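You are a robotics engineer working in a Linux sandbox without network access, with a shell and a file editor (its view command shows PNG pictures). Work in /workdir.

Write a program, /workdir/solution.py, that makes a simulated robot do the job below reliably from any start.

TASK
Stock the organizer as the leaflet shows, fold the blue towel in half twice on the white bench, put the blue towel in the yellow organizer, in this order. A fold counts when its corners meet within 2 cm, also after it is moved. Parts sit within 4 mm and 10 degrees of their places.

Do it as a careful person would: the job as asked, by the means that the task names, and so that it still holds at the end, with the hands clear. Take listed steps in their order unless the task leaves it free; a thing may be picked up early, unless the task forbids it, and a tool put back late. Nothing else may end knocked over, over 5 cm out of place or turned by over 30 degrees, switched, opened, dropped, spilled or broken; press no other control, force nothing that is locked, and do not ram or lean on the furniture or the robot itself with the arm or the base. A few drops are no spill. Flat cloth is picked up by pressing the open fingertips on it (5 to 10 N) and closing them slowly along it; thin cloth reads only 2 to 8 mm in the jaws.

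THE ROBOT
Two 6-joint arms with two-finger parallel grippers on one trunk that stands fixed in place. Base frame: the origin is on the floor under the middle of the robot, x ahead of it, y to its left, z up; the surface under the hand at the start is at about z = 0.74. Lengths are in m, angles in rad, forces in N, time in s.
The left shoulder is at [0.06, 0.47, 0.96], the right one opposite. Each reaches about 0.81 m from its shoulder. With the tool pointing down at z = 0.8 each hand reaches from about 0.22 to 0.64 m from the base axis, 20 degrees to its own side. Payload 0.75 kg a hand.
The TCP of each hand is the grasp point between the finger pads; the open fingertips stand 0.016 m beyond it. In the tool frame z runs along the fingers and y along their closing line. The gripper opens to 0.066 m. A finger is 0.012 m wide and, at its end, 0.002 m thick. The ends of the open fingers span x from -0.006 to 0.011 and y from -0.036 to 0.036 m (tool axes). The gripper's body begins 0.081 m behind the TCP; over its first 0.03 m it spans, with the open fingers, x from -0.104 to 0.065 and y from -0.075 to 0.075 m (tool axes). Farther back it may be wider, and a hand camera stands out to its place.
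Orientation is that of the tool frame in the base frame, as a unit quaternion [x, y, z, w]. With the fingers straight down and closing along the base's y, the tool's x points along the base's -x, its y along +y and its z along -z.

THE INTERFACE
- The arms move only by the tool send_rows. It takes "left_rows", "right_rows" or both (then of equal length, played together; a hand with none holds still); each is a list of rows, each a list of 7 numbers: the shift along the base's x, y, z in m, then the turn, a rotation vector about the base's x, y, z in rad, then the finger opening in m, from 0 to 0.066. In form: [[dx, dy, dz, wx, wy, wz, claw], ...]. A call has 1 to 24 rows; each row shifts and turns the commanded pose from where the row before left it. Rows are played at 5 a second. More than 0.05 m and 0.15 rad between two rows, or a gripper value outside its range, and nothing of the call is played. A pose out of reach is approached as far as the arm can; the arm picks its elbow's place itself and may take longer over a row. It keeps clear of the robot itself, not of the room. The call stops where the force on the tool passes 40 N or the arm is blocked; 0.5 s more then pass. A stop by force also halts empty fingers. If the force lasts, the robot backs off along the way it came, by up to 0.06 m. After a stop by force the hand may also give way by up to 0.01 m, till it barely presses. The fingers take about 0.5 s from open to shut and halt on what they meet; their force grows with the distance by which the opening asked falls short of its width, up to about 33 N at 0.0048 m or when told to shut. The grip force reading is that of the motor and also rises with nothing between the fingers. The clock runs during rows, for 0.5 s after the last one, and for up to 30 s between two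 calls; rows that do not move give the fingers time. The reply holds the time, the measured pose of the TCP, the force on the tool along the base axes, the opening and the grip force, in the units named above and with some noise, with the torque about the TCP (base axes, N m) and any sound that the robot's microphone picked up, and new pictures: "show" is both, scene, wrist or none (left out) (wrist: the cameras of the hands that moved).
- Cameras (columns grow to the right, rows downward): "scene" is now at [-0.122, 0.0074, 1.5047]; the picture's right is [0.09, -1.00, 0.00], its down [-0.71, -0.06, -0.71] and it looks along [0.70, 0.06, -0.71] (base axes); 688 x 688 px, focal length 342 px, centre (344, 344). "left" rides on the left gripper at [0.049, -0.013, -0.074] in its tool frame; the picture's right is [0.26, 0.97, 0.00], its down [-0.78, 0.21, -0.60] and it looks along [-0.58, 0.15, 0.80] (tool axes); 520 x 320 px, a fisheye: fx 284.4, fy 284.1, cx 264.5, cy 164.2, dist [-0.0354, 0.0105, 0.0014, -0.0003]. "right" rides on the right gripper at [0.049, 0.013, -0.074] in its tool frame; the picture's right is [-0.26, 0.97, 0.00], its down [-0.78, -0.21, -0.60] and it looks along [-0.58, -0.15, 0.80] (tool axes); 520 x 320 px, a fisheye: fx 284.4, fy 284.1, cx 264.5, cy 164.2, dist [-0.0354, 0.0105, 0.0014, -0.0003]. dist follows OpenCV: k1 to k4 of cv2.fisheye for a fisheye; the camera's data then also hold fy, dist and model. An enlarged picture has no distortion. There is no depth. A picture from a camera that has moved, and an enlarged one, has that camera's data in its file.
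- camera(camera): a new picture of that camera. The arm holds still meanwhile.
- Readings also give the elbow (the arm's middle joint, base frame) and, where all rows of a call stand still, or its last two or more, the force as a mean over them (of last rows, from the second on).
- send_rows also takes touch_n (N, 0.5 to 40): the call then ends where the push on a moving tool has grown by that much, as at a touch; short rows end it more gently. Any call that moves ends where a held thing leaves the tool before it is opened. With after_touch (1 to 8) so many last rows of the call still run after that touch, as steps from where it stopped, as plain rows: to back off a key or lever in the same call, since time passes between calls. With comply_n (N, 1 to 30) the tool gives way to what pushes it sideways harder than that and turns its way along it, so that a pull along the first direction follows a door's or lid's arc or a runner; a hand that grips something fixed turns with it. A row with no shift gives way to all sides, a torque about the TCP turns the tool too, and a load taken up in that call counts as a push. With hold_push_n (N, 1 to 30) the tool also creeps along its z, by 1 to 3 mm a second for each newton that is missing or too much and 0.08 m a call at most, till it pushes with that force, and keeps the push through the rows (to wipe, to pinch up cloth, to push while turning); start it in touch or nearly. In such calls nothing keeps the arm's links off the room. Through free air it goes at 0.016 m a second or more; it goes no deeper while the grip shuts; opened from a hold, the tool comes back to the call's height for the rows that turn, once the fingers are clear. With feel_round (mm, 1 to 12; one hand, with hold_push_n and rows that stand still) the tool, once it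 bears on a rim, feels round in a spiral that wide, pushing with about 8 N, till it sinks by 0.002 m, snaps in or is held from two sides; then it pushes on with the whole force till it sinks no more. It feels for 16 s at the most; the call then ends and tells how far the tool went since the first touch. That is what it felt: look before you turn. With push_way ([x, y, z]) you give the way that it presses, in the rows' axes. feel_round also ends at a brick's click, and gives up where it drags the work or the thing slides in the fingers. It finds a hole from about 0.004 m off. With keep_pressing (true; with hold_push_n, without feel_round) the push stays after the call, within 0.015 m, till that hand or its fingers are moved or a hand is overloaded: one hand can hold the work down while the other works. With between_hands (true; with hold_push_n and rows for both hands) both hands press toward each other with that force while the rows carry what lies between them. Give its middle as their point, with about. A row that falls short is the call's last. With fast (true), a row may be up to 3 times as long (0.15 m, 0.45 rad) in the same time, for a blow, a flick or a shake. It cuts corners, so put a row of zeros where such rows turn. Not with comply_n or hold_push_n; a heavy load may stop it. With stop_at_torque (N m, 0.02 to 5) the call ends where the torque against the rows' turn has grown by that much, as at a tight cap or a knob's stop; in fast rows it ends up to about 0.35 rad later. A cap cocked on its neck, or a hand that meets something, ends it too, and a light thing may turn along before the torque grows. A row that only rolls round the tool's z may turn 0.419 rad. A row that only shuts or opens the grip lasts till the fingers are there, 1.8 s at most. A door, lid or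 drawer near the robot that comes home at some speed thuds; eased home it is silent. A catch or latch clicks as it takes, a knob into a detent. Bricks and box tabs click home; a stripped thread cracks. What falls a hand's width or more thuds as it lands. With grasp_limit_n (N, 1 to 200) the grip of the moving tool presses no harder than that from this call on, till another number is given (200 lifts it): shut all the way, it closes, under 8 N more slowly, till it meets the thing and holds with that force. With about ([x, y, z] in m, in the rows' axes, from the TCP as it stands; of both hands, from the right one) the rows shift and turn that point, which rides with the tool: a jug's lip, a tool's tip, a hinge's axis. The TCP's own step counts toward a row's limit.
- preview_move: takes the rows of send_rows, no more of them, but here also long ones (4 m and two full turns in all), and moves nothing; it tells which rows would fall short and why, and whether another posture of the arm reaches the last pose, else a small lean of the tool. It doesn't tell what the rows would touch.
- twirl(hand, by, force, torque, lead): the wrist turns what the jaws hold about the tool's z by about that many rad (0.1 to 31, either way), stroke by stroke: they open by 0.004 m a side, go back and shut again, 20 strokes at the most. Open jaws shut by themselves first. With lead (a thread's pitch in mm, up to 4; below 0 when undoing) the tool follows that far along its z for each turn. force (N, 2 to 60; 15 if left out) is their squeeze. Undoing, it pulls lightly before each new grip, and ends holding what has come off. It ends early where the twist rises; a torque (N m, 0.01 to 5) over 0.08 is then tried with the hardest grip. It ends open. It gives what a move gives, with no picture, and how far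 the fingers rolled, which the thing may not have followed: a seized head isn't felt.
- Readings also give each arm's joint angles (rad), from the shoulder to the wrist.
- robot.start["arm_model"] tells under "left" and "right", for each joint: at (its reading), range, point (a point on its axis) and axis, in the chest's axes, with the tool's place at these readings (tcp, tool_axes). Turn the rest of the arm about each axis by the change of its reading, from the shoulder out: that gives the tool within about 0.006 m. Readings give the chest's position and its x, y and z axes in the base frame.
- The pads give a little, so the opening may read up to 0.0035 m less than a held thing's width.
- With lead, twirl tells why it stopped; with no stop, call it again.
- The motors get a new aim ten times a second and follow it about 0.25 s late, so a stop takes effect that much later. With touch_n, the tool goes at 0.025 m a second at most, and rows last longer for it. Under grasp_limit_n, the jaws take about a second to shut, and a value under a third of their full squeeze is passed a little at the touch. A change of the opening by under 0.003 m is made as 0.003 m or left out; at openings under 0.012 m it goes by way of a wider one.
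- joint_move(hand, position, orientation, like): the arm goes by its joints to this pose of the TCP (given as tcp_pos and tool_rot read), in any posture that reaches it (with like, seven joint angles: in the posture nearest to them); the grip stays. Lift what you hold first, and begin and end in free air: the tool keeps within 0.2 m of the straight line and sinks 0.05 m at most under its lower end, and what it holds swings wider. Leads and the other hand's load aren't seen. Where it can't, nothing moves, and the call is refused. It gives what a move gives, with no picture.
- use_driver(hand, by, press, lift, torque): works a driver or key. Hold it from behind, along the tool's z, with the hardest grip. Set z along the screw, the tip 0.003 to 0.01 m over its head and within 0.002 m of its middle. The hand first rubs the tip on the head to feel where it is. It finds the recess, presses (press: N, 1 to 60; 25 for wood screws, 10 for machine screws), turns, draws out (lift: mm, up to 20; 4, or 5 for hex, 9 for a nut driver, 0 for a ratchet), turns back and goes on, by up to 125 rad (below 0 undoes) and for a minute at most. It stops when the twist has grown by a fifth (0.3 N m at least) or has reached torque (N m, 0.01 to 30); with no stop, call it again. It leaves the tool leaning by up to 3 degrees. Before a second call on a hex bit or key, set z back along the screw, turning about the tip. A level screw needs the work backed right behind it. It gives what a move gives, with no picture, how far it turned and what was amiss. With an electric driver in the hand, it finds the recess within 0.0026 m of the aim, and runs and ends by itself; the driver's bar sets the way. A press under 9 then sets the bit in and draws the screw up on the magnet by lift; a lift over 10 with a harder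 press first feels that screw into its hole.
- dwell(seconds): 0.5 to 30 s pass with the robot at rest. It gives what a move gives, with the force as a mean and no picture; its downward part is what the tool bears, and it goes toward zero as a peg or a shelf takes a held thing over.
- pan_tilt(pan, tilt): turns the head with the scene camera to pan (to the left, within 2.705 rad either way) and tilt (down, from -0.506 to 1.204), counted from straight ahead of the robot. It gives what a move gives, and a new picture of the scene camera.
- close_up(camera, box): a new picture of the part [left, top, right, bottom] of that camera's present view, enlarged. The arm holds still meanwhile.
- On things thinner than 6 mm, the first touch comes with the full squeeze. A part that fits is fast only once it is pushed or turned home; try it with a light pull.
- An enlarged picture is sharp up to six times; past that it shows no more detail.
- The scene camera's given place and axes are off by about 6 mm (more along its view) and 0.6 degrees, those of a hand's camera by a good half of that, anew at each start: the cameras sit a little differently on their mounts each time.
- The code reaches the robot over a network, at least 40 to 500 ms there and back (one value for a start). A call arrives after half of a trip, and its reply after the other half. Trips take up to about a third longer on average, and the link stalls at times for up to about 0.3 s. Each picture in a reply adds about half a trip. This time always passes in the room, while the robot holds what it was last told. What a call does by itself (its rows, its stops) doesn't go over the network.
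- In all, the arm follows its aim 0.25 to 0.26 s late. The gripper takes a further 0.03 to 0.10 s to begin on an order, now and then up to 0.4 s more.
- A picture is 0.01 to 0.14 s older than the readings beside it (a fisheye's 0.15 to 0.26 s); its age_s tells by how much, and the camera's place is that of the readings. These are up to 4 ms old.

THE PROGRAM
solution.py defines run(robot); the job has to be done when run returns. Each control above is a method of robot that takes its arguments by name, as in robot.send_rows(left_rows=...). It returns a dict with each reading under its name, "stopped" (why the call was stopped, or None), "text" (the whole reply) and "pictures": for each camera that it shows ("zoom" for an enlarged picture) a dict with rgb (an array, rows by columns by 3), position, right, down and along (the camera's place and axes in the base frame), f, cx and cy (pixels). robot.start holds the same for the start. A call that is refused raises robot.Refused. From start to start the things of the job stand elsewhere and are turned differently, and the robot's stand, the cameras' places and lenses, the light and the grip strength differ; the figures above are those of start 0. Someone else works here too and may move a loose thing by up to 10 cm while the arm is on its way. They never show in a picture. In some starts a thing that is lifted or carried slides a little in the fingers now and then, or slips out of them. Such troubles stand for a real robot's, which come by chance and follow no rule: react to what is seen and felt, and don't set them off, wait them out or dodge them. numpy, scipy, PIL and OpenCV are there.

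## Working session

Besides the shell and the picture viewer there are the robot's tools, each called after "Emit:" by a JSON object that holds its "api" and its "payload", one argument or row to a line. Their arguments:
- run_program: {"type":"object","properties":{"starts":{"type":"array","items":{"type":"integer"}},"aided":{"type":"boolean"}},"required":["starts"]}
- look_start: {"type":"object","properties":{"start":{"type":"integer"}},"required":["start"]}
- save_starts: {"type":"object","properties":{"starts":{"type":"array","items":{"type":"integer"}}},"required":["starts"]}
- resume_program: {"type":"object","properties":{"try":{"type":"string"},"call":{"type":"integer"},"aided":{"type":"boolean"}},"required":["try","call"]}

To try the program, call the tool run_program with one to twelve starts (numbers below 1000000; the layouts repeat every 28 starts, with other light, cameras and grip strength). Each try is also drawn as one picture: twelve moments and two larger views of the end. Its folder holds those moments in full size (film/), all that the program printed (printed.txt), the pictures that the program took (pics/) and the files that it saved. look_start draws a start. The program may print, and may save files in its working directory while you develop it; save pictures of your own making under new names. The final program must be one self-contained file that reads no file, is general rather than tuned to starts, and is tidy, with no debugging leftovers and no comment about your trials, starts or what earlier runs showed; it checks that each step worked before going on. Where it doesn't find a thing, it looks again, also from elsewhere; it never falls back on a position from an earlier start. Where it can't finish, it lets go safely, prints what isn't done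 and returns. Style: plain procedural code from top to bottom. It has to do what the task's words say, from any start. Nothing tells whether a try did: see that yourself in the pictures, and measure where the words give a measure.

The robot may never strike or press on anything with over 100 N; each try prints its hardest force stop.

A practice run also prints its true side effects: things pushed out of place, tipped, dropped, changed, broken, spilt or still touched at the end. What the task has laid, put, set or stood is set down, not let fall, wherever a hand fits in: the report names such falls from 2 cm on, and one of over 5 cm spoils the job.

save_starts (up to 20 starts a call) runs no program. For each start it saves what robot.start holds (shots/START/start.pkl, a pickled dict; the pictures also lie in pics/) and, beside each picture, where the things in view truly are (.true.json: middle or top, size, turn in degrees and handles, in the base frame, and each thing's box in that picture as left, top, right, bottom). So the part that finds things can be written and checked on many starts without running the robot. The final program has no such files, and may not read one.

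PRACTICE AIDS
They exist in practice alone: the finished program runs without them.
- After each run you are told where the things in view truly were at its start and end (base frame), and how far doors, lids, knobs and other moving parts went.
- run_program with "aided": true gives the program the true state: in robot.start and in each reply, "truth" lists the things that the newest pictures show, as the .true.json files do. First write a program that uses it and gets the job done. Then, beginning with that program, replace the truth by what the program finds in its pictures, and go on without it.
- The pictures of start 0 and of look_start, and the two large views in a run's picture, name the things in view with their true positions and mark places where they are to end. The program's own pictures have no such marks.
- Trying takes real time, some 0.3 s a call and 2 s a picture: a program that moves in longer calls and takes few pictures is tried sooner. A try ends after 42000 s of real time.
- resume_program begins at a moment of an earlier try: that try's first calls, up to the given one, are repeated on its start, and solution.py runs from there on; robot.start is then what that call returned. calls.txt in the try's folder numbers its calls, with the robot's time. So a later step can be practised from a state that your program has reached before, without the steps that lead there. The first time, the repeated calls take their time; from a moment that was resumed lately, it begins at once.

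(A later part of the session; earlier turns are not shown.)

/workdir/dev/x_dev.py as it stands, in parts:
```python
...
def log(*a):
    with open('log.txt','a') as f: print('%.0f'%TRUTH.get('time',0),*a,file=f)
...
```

```bash
cd /workdir; sq(){ sed -e 's/  */ /g' | cut -c1-${1:-170}; }; echo ==3; head -30 runs/022_start3/log.txt | sq; for s in 0 8 6 9 4; do echo == $s; python3 - $s <<'E'
import sys,re
out=[];cur=None
for l in open(f'/workdir/runs/022_start{sys.argv[1]}/log.txt'):
    w=l.split()
    if w[1]=='MOVE': cur=f"{w[0]} {w[2]}{w[4][:3]} {w[6][0]} c{w[8]} {w[9]}{w[10]} {'H' if 'hole' in l else 'R'} "; out.append(cur)
    elif not out: continue
    elif w[1] in('True','False'): out[-1]+=w[1][0]
    elif w[1]=='look': out[-1]+=f'L{w[2]} '
    elif w[1] in('BACK','DROP','SEARCH','STOP','GIVEUP'): out[-1]+=' '+w[1]
print(' | '.join(out)[:2600])
E
done
```

```text
==3
61 cal 233.06019926071167 [13, 13] [ 0.0146 0.0028 -0.0047 0.0075 -0.0037 -0.0038] [array([-0.0008, -0.0053, 0.008 , -0.0092, -0.0585, -0.0004, 0.0023, 0.004 , 0.008 , -0
77 FOUND {'pose': array([ 0.4583, 0.024 , -0.1197])} {'pose': array([ 0.7012, -0.1379, -0.1484])}
77 TRUTH lo:6/0 lo:7/0 lo:5/0 lo:6/0 lo:6/0 lo:6/0 lo:5/0 lo:5/0 lo:5/0 lo:6/0 lo:5/0 lo:5/0
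77 MOVE 1.5 in brass nipple right cost 4.4 (0.42, 0.009) hole
101 look 0.44 [6.0, -7.9] back [75]
101 SEARCH
105 check 2 in brass nipple 0.85
105 check 2.5 in brass nipple 0.88
105 check 3 in brass nipple 0.86
105 check 3.5 in brass nipple 0.85
105 check 4 in brass nipple 0.86
105 check 1.5 in black nipple 0.82
105 check 2 in black nipple 0.83
105 check 2.5 in black nipple 0.75
105 check 3 in black nipple 0.76
105 check 3.5 in black nipple 0.83
105 check 4 in black nipple 0.85
105 TRUTH lo:6/0 lo:7/0 lo:5/0 lo:6/0 lo:6/0 lo:6/0 lo:5/0 lo:5/0 lo:5/0 lo:6/0 lo:5/0 lo:5/0
105 MOVE 1.5 in brass nipple right cost 4.4 (0.42, 0.009) hole
120 look 0.41 [3.3, -8.6] back [85]
120 SEARCH
125 check 2 in brass nipple 0.84
125 check 2.5 in brass nipple 0.88
125 check 3 in brass nipple 0.86
125 check 3.5 in brass nipple 0.85
125 check 4 in brass nipple 0.86
125 check 1.5 in black nipple 0.82
125 check 2 in black nipple 0.83
125 check 2.5 in black nipple 0.75
125 check 3 in black nipple 0.76
== 0
5 1.5bra r c3.0 (0.3,0.009) H L1.84 T | 45 2bra r c0.7 (0.3,0.018) H L1.88 T | 75 2.5bra r c0.1 (0,0.018) H L1.81 FT | 111 3bra r c0.1 (0,0.018) H L1.81 T | 138 3.5bra r c1.6 (0.55,0.018) H L1.66 T | 168 4bra r c0.1 (0,0.018) H L1.72 T | 192 1.5bla r c3.0 (0.42,0.009) H L1.81 FFFT | 246 2bla r c1.1 (0.3,0.018) H L1.87 T | 287 2.5bla r c0.6 (0.15,0.018) H L1.69 T | 318 3bla r c0.4 (0,0.018) H L1.57 T | 350 3.5bla r c0.4 (0,0.018) H L1.70 T | 381 4bla r c0.3 (0,0.018) H L1.71 FT
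== 8
81 1.5bra r c3.9 (0.55,0.009) H L1.92 FFFT | 151 2bra r c1.4 (0.42,0.018) H L1.83 FFFFFT | 219 2.5bra r c0.4 (0.3,0.018) H L1.97 T | 246 3bra r c1.0 (0.15,0.032) H L1.87 T | 278 3.5bra r c0.8 (0.42,0.018) H L1.98 T | 310 4bra r c0.0 (0,0.018) H L1.88 T | 335 1.5bla r c4.7 (0.42,0.018) R L1.86  | 363 1.5bla l c1.3 (0,0.009) H L1.19 T | 393 2bla r c3.9 (0.55,0.009) H L1.85 FT | 443 2.5bla r c2.2 (0.55,0.018) H L1.91 TF BACK | 500 2.5bla r c2.4 (0.42,0.009) H L2.06 T | 539 3bla r c0.8 (0.3,0.018) H L1.90 T | 569 3.5bla r c0.5 (0.15,0.018) H L1.73 FFFFFFFF BACK | 658 3.5bla r c0.9 (0.3,0.018) H L1.85 FFF BACK | 717 3.5bla r c1.2 (-0.15,0.018) H L1.70  BACK | 753 3.5bla r c1.3 (0.3,0.032) H L1.90 FFFFFT | 820 4bla r c0.5 (0.15,0.018) H L1.70 T SEARCH GIVEUP
== 6
87 1.5bra r c1.6 (0,0.009) H L1.67 FT | 140 2bra r c0.0 (0,0.018) H L1.63 FT | 182 2.5bra r c0.2 (0.15,0.018) H L1.90 T | 214 3bra r c0.7 (0.3,0.018) H L1.90 FFFT | 266 3.5bra r c1.7 (0.55,0.018) H L2.03 T | 298 4bra r c2.7 (0.68,0.018) H L2.06  STOP SEARCH | 320 4bra r c2.5 (0.68,0.018) H L2.23  BACK | 359 4bra r c3.1 (0.68,0.009) H L2.06  BACK | 396 4bra r c3.6 (0.8,0.018) H L1.52  BACK | 444 4bra r c4.0 (0.68,0.032) H L1.81  BACK | 484 4bra r c4.0 (0.8,0.032) H L1.45  BACK | 536 4bra r c4.2 (0.8,0.009) H L2.00  BACK | 582 4bra r c5.0 (-0.8,0.009) H L1.84 T | 629 1.5bla r c3.6 (0.55,0.009) H L1.90 T | 660 2bla r c0.5 (0.15,0.018) H L1.78 FT | 699 2.5bla r c0.8 (0.3,0.018) H L1.76  STOP SEARCH | 722 2.5bla r c0.8 (0.3,0.018) H L1.83 FFF BACK | 793 2.5bla r c1.4 (0.42,0.018) H L1.94 T | 826 3bla r c1.7 (0.55,0.018) H L1.97  BACK | 859 3bla r c2.5 (0.42,0.032) H L1.89  BACK | 900 3bla r c2.7 (0.68,0.018) H L1.91  BACK | 936 3bla r c2.7 (0.55,0.009) H L2.00  BACK | 974 3bla r c2.8 (-0.55,0.018) H L1.55 FFFFT | 1040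 3.5bla r c2.7 (0.68,0.018) H L1.96  BACK | 1087 3.5bla r c3.6 (0.8,0.018) H L1.90  BACK | 1127 3.5bla r c3.7 (0.68,0.009) H L1.95  BACK | 1177 3.5bla r c4.6 (0.8,0.009) H L1.87  BACK | 1230 3.5bla r c5.0 (0.8,0.032) H L1.86  BACK | 1280 3.5bla r c5.1 (-0.8,0.018) H L1.62  BACK | 1333 3.5bla r c5.1 (-0.8,0.009) H L1.59  BACK | 1384 3.5bla r c5.5 (-0.8,0.032) H L1.64  BACK | 1435 3.5bla r c5.8 (0.95,0.009) H L1.74  SEARCH | 1470 3.5bla r c5.8 (0.95,0.009) H L1.76  SEARCH | 1511 3.5bla r c6.7 (0.68,0.018) H L0.41  SEARCH | 1540 3.5bla r c6.1 (0.95,0.009) H L0.42  SEARCH | 1567 3.5bla r c5.8 (0.95,0.009) H L0.32  SEARCH | 1592 3.5bla r c6.7 (0.68,0.018) H L0.29  SEARCH | 1622 3.5bla r c6.1 (0.95,0.009) H L0.40  SEARCH | 1649 3.5bla r c5.8 (0.95,0.009) H L0.52  SEARCH | 1675 3.5bla r c6.7 (0.68,0.018) H L0.41  SEARCH | 1705 3.5bla r c6.1 (0.95,0.009) H L0.37  SEARCH | 1732 3.5bla r c5.8 (0.95,0.009) H L0.51  SEARCH | 1757 3.5bla r c6.7 (0.68,0.018) H L0.40  SEARCH | 1787 3.5bla r c6.1 (0.95,0.009) H L0.38  SEARCH | 1813 3.5bla r c5.8 (0.95,0.009) H L0.53  GIVEUP
== 9
85 2bra r c0.1 (0,0.018) H L1.76 FT | 143 2.5bra r c0.1 (0,0.018) H L1.73 T | 175 3bra r c0.4 (0.15,0.018) H L1.58 T | 202 3.5bra r c0.9 (0.3,0.018) H L1.89 T | 228 1.5bra r c5.7 (0.8,0.009) H L1.80 FFFT | 293 4bra r c1.8 (0.55,0.018) H L1.90  BACK | 326 4bra r c2.1 (0.42,0.009) H L1.88 FFFFFFFF BACK | 428 4bra r c2.1 (0.42,0.018) H L1.84 FFT | 475 1.5bla r c1.3 (0,0.009) H L-0.13  SEARCH | 483 1.5bla r c1.3 (0,0.009) H L1.53 T | 518 2bla r c0.9 (0.3,0.018) H L1.85  STOP SEARCH | 540 2.5bla r c0.6 (0.3,0.018) H L1.90 T | 581 2bla r c7.8 (-0.95,0.018) R L1.64  | 616 2bla r c0.5 (0.15,0.018) H L0.44  SEARCH | 664 3bla r c2.7 (0.68,0.018) H L1.70  BACK | 700 3bla r c3.7 (0.68,0.009) H L1.74  BACK | 740 3bla r c3.9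 (0.8,0.018) H L1.79  BACK | 781 3bla r c4.9 (0.8,0.009) H L1.93  BACK | 838 3bla r c5.6 (-0.8,0.009) H L1.59 FFFFFFFF BACK | 967 3bla r c5.6 (-0.8,0.018) H L1.53 T | 1019 3.5bla r c2.8 (0.55,0.018) H L1.99  STOP SEARCH | 1044 3.5bla r c2.8 (0.55,0.018) H L2.01  BACK | 1082 3.5bla r c3.6 (0.55,0.009) H L1.97 T | 1118 4bla r c3.7 (0.68,0.018) H L1.97  DROP SEARCH GIVEUP
== 4
86 1.5bra r c1.3 (0,0.009) H L1.51 T | 127 2bra r c0.2 (0,0.018) H L1.79  DROP SEARCH | 152 2bra r c6.5 (0.8,0.018) R L0.92  SEARCH | 175 2.5bra r c0.0 (0,0.018) H L1.61 FT | 222 3bra r c0.1 (0,0.018) H L1.77 T | 254 3.5bra r c0.1 (0,0.018) H L1.46 T | 285 4bra r c0.1 (0,0.018) H L1.77 FT | 324 1.5bla r c3.4 (0,0.018) R L1.60  | 355 1.5bla r c3.4 (0,0.018) R L1.59  | 386 1.5bla r c3.4 (0,0.018) R L1.63  | 417 1.5bla r c3.4 (0,0.018) R L1.58  | 447 1.5bla r c3.4 (0,0.018) R L1.62  | 478 3bla r c2.1 (0,0.018) R L1.66  | 513 3bla r c2.1 (0,0.018) R L1.63  | 547 3bla r c2.1 (0,0.018) R L1.60  | 577 3bla r c2.1 (0,0.018) R L1.61  | 607 3bla r c2.1 (0,0.018) R L1.59  | 637 3bla r c2.1 (0,0.018) R L1.61  | 669 3bla r c2.1 (0,0.018) R L1.60  | 702 3bla r c2.1 (0,0.018) R L1.63  | 735 3bla r c2.1 (0,0.018) R L1.62  | 767 3bla r c2.1 (0,0.018) R L1.64  | 799 3bla r c2.1 (0,0.018) R L1.61  | 833 3bla r c2.1 (0,0.018) R L1.62  | 866 3bla r c2.1 (0,0.018) R L1.62  | 900 3bla r c2.1 (0,0.018) R L1.62  | 935 3bla r c2.1 (0,0.018) R L1.59  | 968 3bla r c2.1 (0,0.018) R L1.64  | 1002 3bla r c2.1 (0,0.018) R L1.62  | 1033 3bla r c2.1 (0,0.018) R L1.65  | 1068 3bla r c2.1 (0,0.018) R L1.63  | 1102 3bla r c2.1 (0,0.018) R L1.65  | 1132 3bla r c2.1 (0,0.018) R L1.63  | 1168 3bla r c2.1 (0,0.018) R L1.02  SEARCH | 1195 4bra r c7.9 (0.95,0.018) R L0.76  SEARCH | 1223 4bra r c0.2 (0,0.018) H L0.74  SEARCH | 1239 4bra r c0.2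 (0,0.018) H L0.63  SEARCH | 1255 4bra r c0.2 (0,0.018) H L0.61  SEARCH | 1271 4bra r c7.9 (0.95,0.018) R L0.87  SEARCH | 1298 4bra r c0.2 (0,0.018) H L0.58  SEARCH | 1314 4bra r c6.1 (-0.55,0.032) R L0.72  SEARCH | 1347 4bra r c0.2 (0,0.018) H L0.65  SEARCH | 1363 4bra r c0.2 (0,0.018) H L0.75  SEARCH | 1379 4bra r c0.2 (0,0.018) H L0.66  SEARCH | 1395 4bra r c0.2 (0,0.018) H L0.64  GIVEUP
```

```bash
cd /workdir; ls; ls dev; wc -l dev/*.py
```

```text
cache
dev
pics
runs
shots
solution.py
start0
view
an1.py
an2.py
an3.py
an4.py
an5.py
an6.py
an7.py
an8.py
b.sh
base.py
cal0.pkl
cal0.py
cal1.py
crop.py
e1.py
e2.py
e3.py
e4.py
e5.py
e6.py
e7.py
e8.py
e9.py
kin0.py
kv.py
lib.py
mock.py
mont.py
motion.py
p1_core.py
p2_see.py
p3_stock.py
p4_towel.py
queue.json
s1.py
sheet0.py
show.py
t1.py
tops.py
tx1.py
tx2.py
tx3.py
v1.py
v10.py
v2.py
v3.py
v4.py
v5.py
v6.py
v7.py
v8.py
v9.py
x_dev.py
x_fold.py
    10 dev/an1.py
    37 dev/an2.py
    44 dev/an3.py
    15 dev/an4.py
    28 dev/an5.py
    16 dev/an6.py
    13 dev/an7.py
    28 dev/an8.py
    23 dev/base.py
    61 dev/cal0.py
    46 dev/cal1.py
    13 dev/crop.py
    27 dev/e1.py
    34 dev/e2.py
    41 dev/e3.py
    12 dev/e4.py
    96 dev/e5.py
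    19 dev/e6.py
    45 dev/e7.py
    53 dev/e8.py
    15 dev/e9.py
    35 dev/kin0.py
    22 dev/kv.py
    12 dev/lib.py
    46 dev/mock.py
    13 dev/mont.py
    39 dev/motion.py
   468 dev/p1_core.py
   355 dev/p2_see.py
   445 dev/p3_stock.py
   229 dev/p4_towel.py
    10 dev/s1.py
    20 dev/sheet0.py
    10 dev/show.py
    23 dev/t1.py
     9 dev/tops.py
    11 dev/tx1.py
    21 dev/tx2.py
    19 dev/tx3.py
     7 dev/v1.py
    16 dev/v10.py
     9 dev/v2.py
    22 dev/v3.py
     7 dev/v4.py
    20 dev/v5.py
    15 dev/v6.py
    21 dev/v7.py
    25 dev/v8.py
    23 dev/v9.py
    65 dev/x_dev.py
    61 dev/x_fold.py
  2754 total
```

```bash
cd /workdir; cat dev/p1_core.py
```

```text
import cv2
import numpy as np
from scipy.optimize import least_squares
from scipy.spatial import cKDTree
from scipy.spatial.transform import Rotation

# ---------------------------------------------------------------- the robot and the bench

BENCH = 0.74
SHOULDER = {'left': np.array([0.06, 0.47, 0.96]), 'right': np.array([0.06, -0.47, 0.96])}
SIDE = {'left': 1, 'right': -1}
UPPER_ARM, BEND, FOREARM, HAND = np.hypot(0.0595, 0.3), np.arctan2(0.0595, 0.3), 0.3, 0.1998
REACH = 0.59                 # the farthest that the wrist is sent from the shoulder
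TIP = 0.016                  # the fingertips beyond the TCP
OPEN = 0.066
DOWN = np.diag([-1.0, 1.0, -1.0])
UP = np.array([0.0, 0.0, 1.0])

# What is known of each arm (readings, friction state, calibration) and of the scene camera.
ARM = {hand: {'slack': np.zeros(6), 'grip': OPEN, 'error': np.zeros(14)} for hand in SHOULDER}
SCENE = {'error': np.zeros(6)}


class GiveUp(Exception):
    """A step can't be finished."""


# ---------------------------------------------------------------- geometry

def rot(vector):
    return Rotation.from_rotvec(vector).as_matrix()


def rot_y(angle):
    return rot(np.multiply.outer(angle, [0, 1, 0]).reshape(-1, 3)).reshape(np.shape(angle) + (3, 3))


def rot_z(angle):
    return rot(np.multiply.outer(angle, [0, 0, 1]).reshape(-1, 3)).reshape(np.shape(angle) + (3, 3))


def norm(vectors):
    return np.linalg.norm(vectors, axis=-1)


def unit(vectors):
    return vectors / np.maximum(norm(vectors), 1e-12)[..., None]


def wrap(angle):
    return (angle + np.pi) % (2 * np.pi) - np.pi


def bearing(vector):
    return np.arctan2(vector[1], vector[0])


def heading(angle):
    return np.array([np.cos(angle), np.sin(angle)])


def at(point, z):
    return np.array([point[0], point[1], z])


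def tool(yaw, tilt=0.0):
    """Fingers down, closing across the heading yaw, their tips tilted toward that heading."""
    return rot_z(yaw) @ rot_y(-tilt) @ DOWN


def turn_between(a, b):
    return Rotation.from_matrix(b @ a.T).as_rotvec()


def yaw_of(hand, pose):
    """The hand's yaw, counted so that it lies within the wrist's range round the arm's own bearing."""
    outward = bearing(pose[0] - HAND * pose[1][:, 2] - SHOULDER[hand])
    return outward + wrap(bearing(pose[1][:, 1]) - np.pi / 2 - outward)


def line(hand, start, end, step=0.035, turn=0.13):
    """Poses between two poses, without the first, with the wrist going straight."""
    wrist, swing = start[0] - HAND * start[1][:, 2], yaw_of(hand, end) - yaw_of(hand, start)
    shift, lean = end[0] - HAND * end[1][:, 2] - wrist, turn_between(start[1], rot_z(-swing) @ end[1])
    count = max(1, int(np.ceil(max(norm(end[0] - start[0]) / step, np.hypot(swing, norm(lean)) / turn))))
    shares = np.arange(1, count + 1) / count
    turned = rot_z(swing * shares) @ rot(np.outer(shares, lean)) @ start[1]
    return list(zip(wrist + np.outer(shares, shift) + HAND * turned[..., 2], turned))


# ---------------------------------------------------------------- the arm's model

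def forward(hand, q):
    upper = rot_z(q[0]) @ rot_y(q[1])
    fore = upper @ rot_y(q[2])
    axes = fore @ rot_z(q[3]) @ rot_y(q[4]) @ rot_z(q[5])
    return SHOULDER[hand] + upper @ [0.0595, 0, 0.3] + FOREARM * fore[:, 2] + HAND * axes[:, 2], axes


def inverse(hand, position, axes):
    """The joint angles for a pose, or for many."""
    wrist = position - HAND * axes[..., 2] - SHOULDER[hand]
    fold = np.arccos(np.clip((norm(wrist) ** 2 - UPPER_ARM ** 2 - FOREARM ** 2) / (2 * UPPER_ARM * FOREARM), -1, 1))
    waist = np.arctan2(wrist[..., 1], wrist[..., 0])
    pitch = (np.arctan2(norm(wrist[..., :2]), wrist[..., 2]) + fold
             - np.arctan2(FOREARM * np.sin(fold), UPPER_ARM + FOREARM * np.cos(fold)))
    rest = np.swapaxes(rot_z(waist) @ rot_y(pitch), -1, -2) @ axes
    return np.stack([waist, pitch - fold - BEND, fold + BEND, np.arctan2(rest[..., 1, 2], rest[..., 0, 2]),
                     np.arccos(np.clip(rest[..., 2, 2], -1, 1)), np.arctan2(rest[..., 2, 1], -rest[..., 2, 0])], -1)


def reaches(hand, position, axes, reach=REACH):
    span = norm(position - HAND * axes[..., 2] - SHOULDER[hand])
    q = np.abs(inverse(hand, position, axes))
    return (0.16 < span) & (span < reach) & (q[..., 3] < 1.6) & (0.25 < q[..., 4]) & (q[..., 4] < 2.08) & (q[..., 5] < 2.9)


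def joint_error(q, error):
    """How far the joints truly are from their readings: an offset each, and a sag under the arm's weight."""
    upper, fore, hand = np.sin([q[1] + BEND, q[1] + q[2], q[1] + q[2] + q[4]])
    sag = error[12:14] * [(upper + 0.7 * fore + 0.15 * hand) / 1.5 - 0.8, fore + 0.2 * hand - 1]
    return error[:6] + [0, sag[0], sag[1], 0, 0, 0]


def true_pose(hand, read, error):
    q = inverse(hand, *read)
    return forward(hand, q + joint_error(q, error))


def read_joints(hand, pose):
    """The joint readings at which the tool truly has this pose."""
    q, error = inverse(hand, *pose), ARM[hand]['error']
    return q - joint_error(q - joint_error(q, error), error)


def lead(q, slack):
    """How far the command has to run ahead of the joints, slack being the way (-1 to 1) they last went."""
    out = UPPER_ARM * np.sin(q[1] + BEND) + FOREARM * np.sin(q[1] + q[2]) + HAND * np.sin(q[1] + q[2] + q[4])
    band = np.array([0.002, np.interp(out, [0.3, 0.4, 0.55], [0.013, 0.016, 0.02]), 0.007, 0.002, 0.002, 0.001])
    return slack * band + [0, np.interp(out, [0.35, 0.55], [0, -0.016]), 0, 0, 0, 0]


def tcp(hand):
    return true_pose(hand, ARM[hand]['read'], ARM[hand]['error'])


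# ---------------------------------------------------------------- cameras

def given_camera(picture):
    camera = dict(picture, pos=np.array(picture['position']))
    camera['axes'] = np.column_stack([picture['right'], picture['down'], picture['along']])
    return camera


def scene_camera(picture, error):
    camera = given_camera(picture)
    camera.update(pos=camera['pos'] + error[:3], axes=rot(error[3:]) @ camera['axes'])
    return camera


def hand_camera(picture, hand, read, error):
    camera = given_camera(picture)
    position, axes = true_pose(hand, read, error)
    camera.update(pos=position + axes @ ((camera['pos'] - read[0]) @ read[1] + error[6:9]),
                  axes=axes @ rot(error[9:12]) @ read[1].T @ camera['axes'])
    return camera


def lens(camera, angle):
    return 1 + sum(k * angle ** (2 * i + 2) for i, k in enumerate(camera['dist']))


def project(camera, points):
    local = (points - camera['pos']) @ camera['axes']
    if 'dist' in camera:
        radius = np.maximum(norm(local[..., :2]), 1e-9)
        angle = np.arctan2(radius, local[..., 2])
        scale = angle * lens(camera, angle) / radius
    else:
        scale = 1 / np.maximum(local[..., 2], 1e-6)
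    return local[..., :2] * scale[..., None] * [camera['f'], camera.get('fy', camera['f'])] + [camera['cx'], camera['cy']]


def rays(camera, pixels):
    flat = (np.asarray(pixels) - [camera['cx'], camera['cy']]) / [camera['f'], camera.get('fy', camera['f'])]
    depth = np.ones(flat.shape[:-1])
    if 'dist' in camera:
        angle = bent = np.maximum(norm(flat), 1e-9)
        for _ in range(6):
            angle = bent / lens(camera, angle)
        depth = bent / np.tan(angle)
    return unit(np.concatenate([flat, depth[..., None]], -1)) @ camera['axes'].T


def on_level(origin, directions, z=BENCH):
    return origin + directions * ((z - origin[2]) / np.minimum(directions[..., 2], -0.05))[..., None]


def sample(camera, points, image=None, outside=0):
    """The picture's values where these points (a grid) appear in it."""
    pixels = project(camera, points).astype(np.float32)
    return cv2.remap(camera['rgb'] if image is None else image, pixels[..., 0], pixels[..., 1], cv2.INTER_LINEAR,
                     borderValue=outside)


def level_grid(middle, half, pitch, z=BENCH):
    steps = np.arange(-half, half, pitch)
    return np.stack(np.broadcast_arrays(middle[0] + steps[:, None], middle[1] + steps[None], z), -1)


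def box_around(camera, points):
    pixels = project(camera, np.asarray(points))
    size = camera['rgb'].shape[1::-1]
    low, high = np.clip(pixels.min(0), 0, np.subtract(size, 12)), np.clip(pixels.max(0), 12, size)
    return [int(low[0]), int(low[1]), int(max(high[0], low[0] + 12)), int(max(high[1], low[1] + 12))]


def scene_zoom(robot, middle, half):
    """An enlarged picture of the scene camera round a point."""
    camera = scene_camera(SCENE['picture'], SCENE['error'])
    corners = [middle + half * (a * camera['axes'][:, 0] + b * camera['axes'][:, 1]) for a in (-1, 1) for b in (-1, 1)]
    picture = note(robot.close_up(camera='scene', box=box_around(camera, corners)))['pictures']['zoom']
    return scene_camera(picture, SCENE['error'])


def hand_view(robot, hand):
    picture = note(robot.camera(camera=hand))['pictures'][hand]
    return hand_camera(picture, hand, ARM[hand]['read'], ARM[hand]['error'])


# ---------------------------------------------------------------- moving

def note(reply):
    for hand, arm in ARM.items():
        if hand + '_tcp_pos' in reply:
            arm['read'] = np.array(reply[hand + '_tcp_pos']), Rotation.from_quat(reply[hand + '_tool_rot']).as_matrix()
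            arm['width'] = reply[hand + '_grip_width']
            arm['force'] = np.array(reply[hand + '_wrist_force'])
    return reply


def send(robot, commands, grips, **options):
    """Plays each hand's list of command poses, the first of which is where its command stands."""
    rows = {hand: [] for hand in commands}
    for k in range(1, len(next(iter(commands.values())))):
        steps = {hand: np.r_[poses[k][0] - poses[k - 1][0], turn_between(poses[k - 1][1], poses[k][1])]
                 for hand, poses in commands.items()}
        parts = int(max(max(norm(s[:3]) / 0.049, norm(s[3:]) / 0.147) for s in steps.values())) + 1
        for hand, step in steps.items():
            rows[hand] += [[*map(float, step / parts), float(grips[hand][k - 1])]] * parts
    count = len(next(iter(rows.values())))
    for first in range(0, count, 24):
        asked = {hand + '_rows': rows[hand][first:first + 24] for hand in rows}
        asked.update({name: value for name, value in options.items() if name != 'show' or first + 24 >= count})
        reply = note(robot.send_rows(**asked))
        for hand in rows:
            ARM[hand]['grip'] = asked[hand + '_rows'][-1][6]
        if reply['stopped']:
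            break
    return reply


def follow(robot, paths, grip=None, **options):
    """Moves each hand through its true poses, with the command leading the joints by their friction."""
    count = max(map(len, paths.values()))
    commands, grips = {}, {}
    for hand, path in paths.items():
        arm = ARM[hand]
        q = inverse(hand, *arm['read'])
        commands[hand] = [forward(hand, q + lead(q, arm['slack']))]
        for pose in path + path[-1:] * (count - len(path)):
            before, q = q, read_joints(hand, pose)
            arm['slack'] = np.clip(arm['slack'] + (q - before) / 0.0015, -1, 1)
            commands[hand].append(forward(hand, q + lead(q, arm['slack'])))
        grips[hand] = np.broadcast_to(arm['grip'] if grip is None else grip, count)
    return send(robot, commands, grips, **options)


def move(robot, hand, position, axes, step=0.035, **options):
    return follow(robot, {hand: line(hand, tcp(hand), (np.array(position, float), axes), step)}, **options)


def move_through(robot, hand, poses, step=0.035, **options):
    path = [tcp(hand)]
    for pose in poses:
        path += line(hand, path[-1], pose, step)
    return follow(robot, {hand: path[1:]}, **options)


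def settle(robot, hand, position, axes, within=0.0015, tries=3):
    """Corrects what is left of a move."""
    for _ in range(tries):
        if norm(tcp(hand)[0] - position) < within:
            break
        move(robot, hand, position, axes)


def hold_still(robot, hand, grips, **options):
    """Rows that move only the fingers."""
    still = [ARM[hand]['read']] * (len(grips) + 1)
    return send(robot, {hand: still}, {hand: grips}, **options)


def parked(hand):
    """A pose in which the arm hides nothing of the bench from the scene camera."""
    return np.array([0.22, 0.72 * SIDE[hand], 1.02]), tool(0.7 * SIDE[hand])


# ---------------------------------------------------------------- calibration on the bench's scratches

def scratches(camera, middle, half):
    """The scratches near a point: for each its ray in the camera's axes, then numbers for its shade and direction."""
    grid = level_grid(middle, half, 0.001)
    colour = cv2.GaussianBlur(sample(camera, grid).astype(np.float32), (0, 0), 0.8) + 1
    grey = colour.mean(2)
    bare = (np.ptp(colour, axis=2) < 0.33 * colour.max(2)) & (colour[..., 2] < 1.12 * colour[..., 0]) & (grey > 20)
    if bare.sum() < 1000:
        return np.zeros((0, 6))
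    bare &= grey > 0.42 * np.percentile(grey[bare], 85)
    bare &= camera['pos'][2] - BENCH > 0.5 * norm(grid - camera['pos'])
    bare = cv2.erode(bare.astype(np.uint8), np.ones((7, 7)))
    contrast = np.log((grey + 0.5) / (cv2.medianBlur(np.clip(grey, 0, 255).astype(np.uint8), 17) + 1.0))
    found = []
    for shade, least in ((-1, 0.055), (1, 0.045)):
        count, labels, stats, _ = cv2.connectedComponentsWithStats((shade * contrast > least).astype(np.uint8))
        for label in np.flatnonzero((stats[:, 4] >= 10) & (stats[:, 4] < 250)):
            left, top, width, height = stats[label, :4]
            cells = tuple(np.add(np.nonzero(labels[top:top + height, left:left + width] == label), [[top], [left]]))
            weights = shade * contrast[cells]
            if not bare[cells].all() or weights.max() < 1.5 * least:
                continue
            spread, ways = np.linalg.eigh(np.cov(grid[cells][:, :2].T, aweights=weights))
            if spread[0] < 0.0016 ** 2:
                ray = unit((weights @ grid[cells] / weights.sum() - camera['pos']) @ camera['axes'])
                length = min(np.sqrt(12 * spread[1]), 0.015)
                found.append([*ray, 0.05 * shade, *(0.8 * length * heading(2 * bearing(ways[:, 1])))])
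    return np.array(found).reshape(-1, 6)


def laid_out(camera, marks):
    """The scratches' places on the bench, followed by their shades and directions."""
    return np.column_stack([on_level(camera['pos'], marks[:, :3] @ camera['axes'].T)[:, :2], marks[:, 3:]])


def finger_mask(pictures):
    """What stays dark in all of a hand's pictures."""
    grey = np.percentile([picture['rgb'].max(2) for picture in pictures], 70, axis=0).astype(np.float32)
    dark, light = np.percentile(grey, [12, 70])
    return cv2.GaussianBlur(grey, (0, 0), 0.6) < (dark + light) / 2


FINGER_CORNERS = np.array([[0.0072, -0.0334, TIP], [0.0072, 0.0334, TIP]])


def fingertip_pixels(camera, read, mask):
    """Where the outermost corners of the open fingers are in a hand's picture."""
    pixels, tips = np.column_stack([columns, rows]), []
    for corner in FINGER_CORNERS:
        tip, back = project(camera, read[0] + np.array([corner, corner - [0.003, 0, 0.02]]) @ read[1].T)
        near = pixels[norm(pixels - tip) < 28]
        if len(near) < 20:
            return None
        height = near @ unit(tip - back)
        tips.append(near[height > height.max() - 0.7].mean(0))
    return np.array(tips)


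def rough_error(hand, views, tree):
    """The joint offsets for the turn of the hand that lays most of its scratches on the scene camera's."""
    steps = np.radians(np.arange(-7.5, 7.6, 1.5))
    turns = Rotation.from_rotvec(np.stack(np.meshgrid(steps, steps, steps), -1).reshape(-1, 3)).as_matrix()
    score = np.zeros(len(turns))
    for picture, read, marks in views:
        camera, waist = given_camera(picture), rot_z(inverse(hand, *read)[0])
        turned = waist @ turns @ waist.T
        origins = (read[0] + turned @ (camera['pos'] - read[0]))[:, None]
        ways = np.einsum('tij,nj->tni', turned @ camera['axes'], marks[:, :3])
        places = (origins + ways * (BENCH - origins[..., 2:]) / ways[..., 2:])[..., :2]
        looks = np.broadcast_to(marks[:, 3:], (len(turns), len(marks), 3))
        score += np.exp(-0.5 * (tree.query(np.concatenate([places, looks], -1))[0] / 0.008) ** 2).sum(1)
    read = views[0][1]
    waist = rot_z(inverse(hand, *read)[0])
    best = waist @ turns[np.argmax(score)] @ waist.T
    return np.r_[inverse(hand, read[0], best @ read[1]) - inverse(hand, *read), np.zeros(8)]


def fit_errors(scene_marks, views, tips):
    """Fits the errors of the scene camera and of both arms. Returns them, and each hand's count of matches."""
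    def errors(x):
        return {'scene': x[:6], 'left': x[6:20], 'right': x[20:]}

    def mapped(x):
        return laid_out(scene_camera(SCENE['picture'], x[:6]), scene_marks)

    def seen(x):
        return np.vstack([laid_out(hand_camera(picture, hand, read, errors(x)[hand]), marks)
                          for hand in ARM for picture, read, marks in views[hand]])

    def misfit(x):
        parts = [((seen(x) - mapped(x)[nearest])[matched, :2] / 0.0012).ravel(), x / usual]
        for hand in ARM:
            if tips[hand] is not None:
                picture, read, _ = views[hand][0]
                position, axes = true_pose(hand, read, errors(x)[hand])
                corners = project(hand_camera(picture, hand, read, errors(x)[hand]), position + FINGER_CORNERS @ axes.T)
                parts.append((corners - tips[hand]).ravel() / 0.8)
        return np.concatenate(parts)

    usual = np.r_[[0.006] * 3, [0.008] * 3, np.tile([0.05] * 6 + [0.003] * 3 + [0.005] * 3 + [0.01] * 2, 2)]
    tree = cKDTree(mapped(np.zeros(6)))
    x = np.concatenate([np.zeros(6)] + [rough_error(hand, views[hand], tree) for hand in ARM])
    for gate in (0.02, 0.014, 0.01, 0.007, 0.006, 0.005):
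        gaps, nearest = cKDTree(mapped(x)).query(seen(x))
        matched = gaps < gate
        x = least_squares(misfit, x, loss='soft_l1', x_scale=usual, max_nfev=6).x
    close = norm((seen(x) - mapped(x)[nearest])[:, :2]) < 0.0015
    split = sum(len(marks) for _, _, marks in views['left'])
    return errors(x), {'left': close[:split].sum(), 'right': close[split:].sum()}


# Poses (x, y, z, yaw, tilt) from which the left and the right hand look at the bench.
SURVEY = [((0.36, 0.47, 0.93, 0.0, 0.0), (0.36, -0.36, 0.95, 0.0, 0.0)),
          ((0.52, 0.55, 0.92, 0.2, 0.0), (0.44, -0.16, 0.95, 0.8, 0.0)),
          ((0.66, 0.60, 0.92, 0.3, 0.5), (0.42, 0.03, 0.94, 0.9, 0.4)),
          ((0.76, 0.52, 0.90, 0.0, 0.7), (0.38, 0.12, 0.92, 1.5, 0.55)),
          ((0.58, 0.58, 0.93, 1.0, 0.0), (0.36, -0.02, 0.96, -0.4, 0.0)),
          ((0.41, 0.60, 0.92, 1.2, 0.0), (0.32, -0.18, 0.94, 2.2, 0.0)),
          ((0.52, 0.38, 0.96, -0.2, -0.35), (0.50, -0.22, 0.95, 1.6, 0.0)),
          ((0.59, 0.42, 0.92, -0.8, 0.0), (0.62, -0.26, 0.95, 0.4, 0.35)),
          ((0.67, 0.36, 0.94, -0.15, 0.45), (0.66, -0.42, 0.95, 0.0, 0.5)),
          ((0.52, 0.25, 0.93, 0.8, 0.0), (0.57, -0.38, 0.95, -0.8, 0.0)),
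          ((0.42, 0.12, 0.94, -0.8, 0.0), (0.50, -0.38, 0.97, 0.2, -0.35)),
          ((0.42, -0.03, 0.94, -0.9, 0.4), (0.45, -0.45, 0.95, -1.4, 0.0)),
          ((0.36, 0.30, 0.93, -1.6, 0.0), (0.38, -0.30, 0.95, 1.2, 0.0))]


def calibrate(robot):
    """Finds how far the arms and the cameras are from where they are read."""
    follow(robot, {hand: line(hand, tcp(hand), parked(hand), 0.045) for hand in ARM})
    SCENE['picture'] = note(robot.pan_tilt(pan=0.08, tilt=0.85))['pictures']['scene']
    SCENE['bench'] = [scene_zoom(robot, np.array([0.55, y, BENCH]), 0.31) for y in (0.5, 0.05, -0.38)]
    scene_marks = np.vstack([scratches(camera, (0.58, y), 0.38) for camera, y in zip(SCENE['bench'], (0.5, 0.05, -0.38))])
    views = {hand: [] for hand in ARM}
    for shift in ([0, 0, 0], [-0.03, 0.04, 0.02], [-0.05, 0, 0]):
        for poses in SURVEY:
            goals = {hand: (np.add(pose[:3], shift), tool(*pose[3:])) for hand, pose in zip(ARM, poses)}
            follow(robot, {hand: line(hand, tcp(hand), goals[hand], 0.045) for hand in ARM})
            pictures = send(robot, {hand: [ARM[hand]['read']] * 2 for hand in ARM}, {hand: [OPEN] for hand in ARM},
                            show='wrist')['pictures']
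            for hand in ARM:
                camera = given_camera(pictures[hand])
                marks = scratches(camera, camera['pos'] + 0.15 * camera['axes'][:, 2], 0.36)
                views[hand].append((pictures[hand], ARM[hand]['read'], marks))
        tips = {}
        for hand in ARM:
            ARM[hand]['fingers'] = finger_mask([view[0] for view in views[hand]])
            tips[hand] = fingertip_pixels(given_camera(views[hand][0][0]), views[hand][0][1], ARM[hand]['fingers'])
        errors, matches = fit_errors(scene_marks, views, tips)
        if min(matches.values()) >= 30:
            break
    else:
        raise GiveUp('the hands could not be located over the bench')
    SCENE['error'] = errors['scene']
    SCENE['bench'] = [scene_camera(camera, SCENE['error']) for camera in SCENE['bench']]
    for hand in ARM:
        ARM[hand]['error'] = errors[hand]
    return {hand: [hand_camera(picture, hand, read, errors[hand]) for picture, read, _ in views[hand]] for hand in ARM}
```

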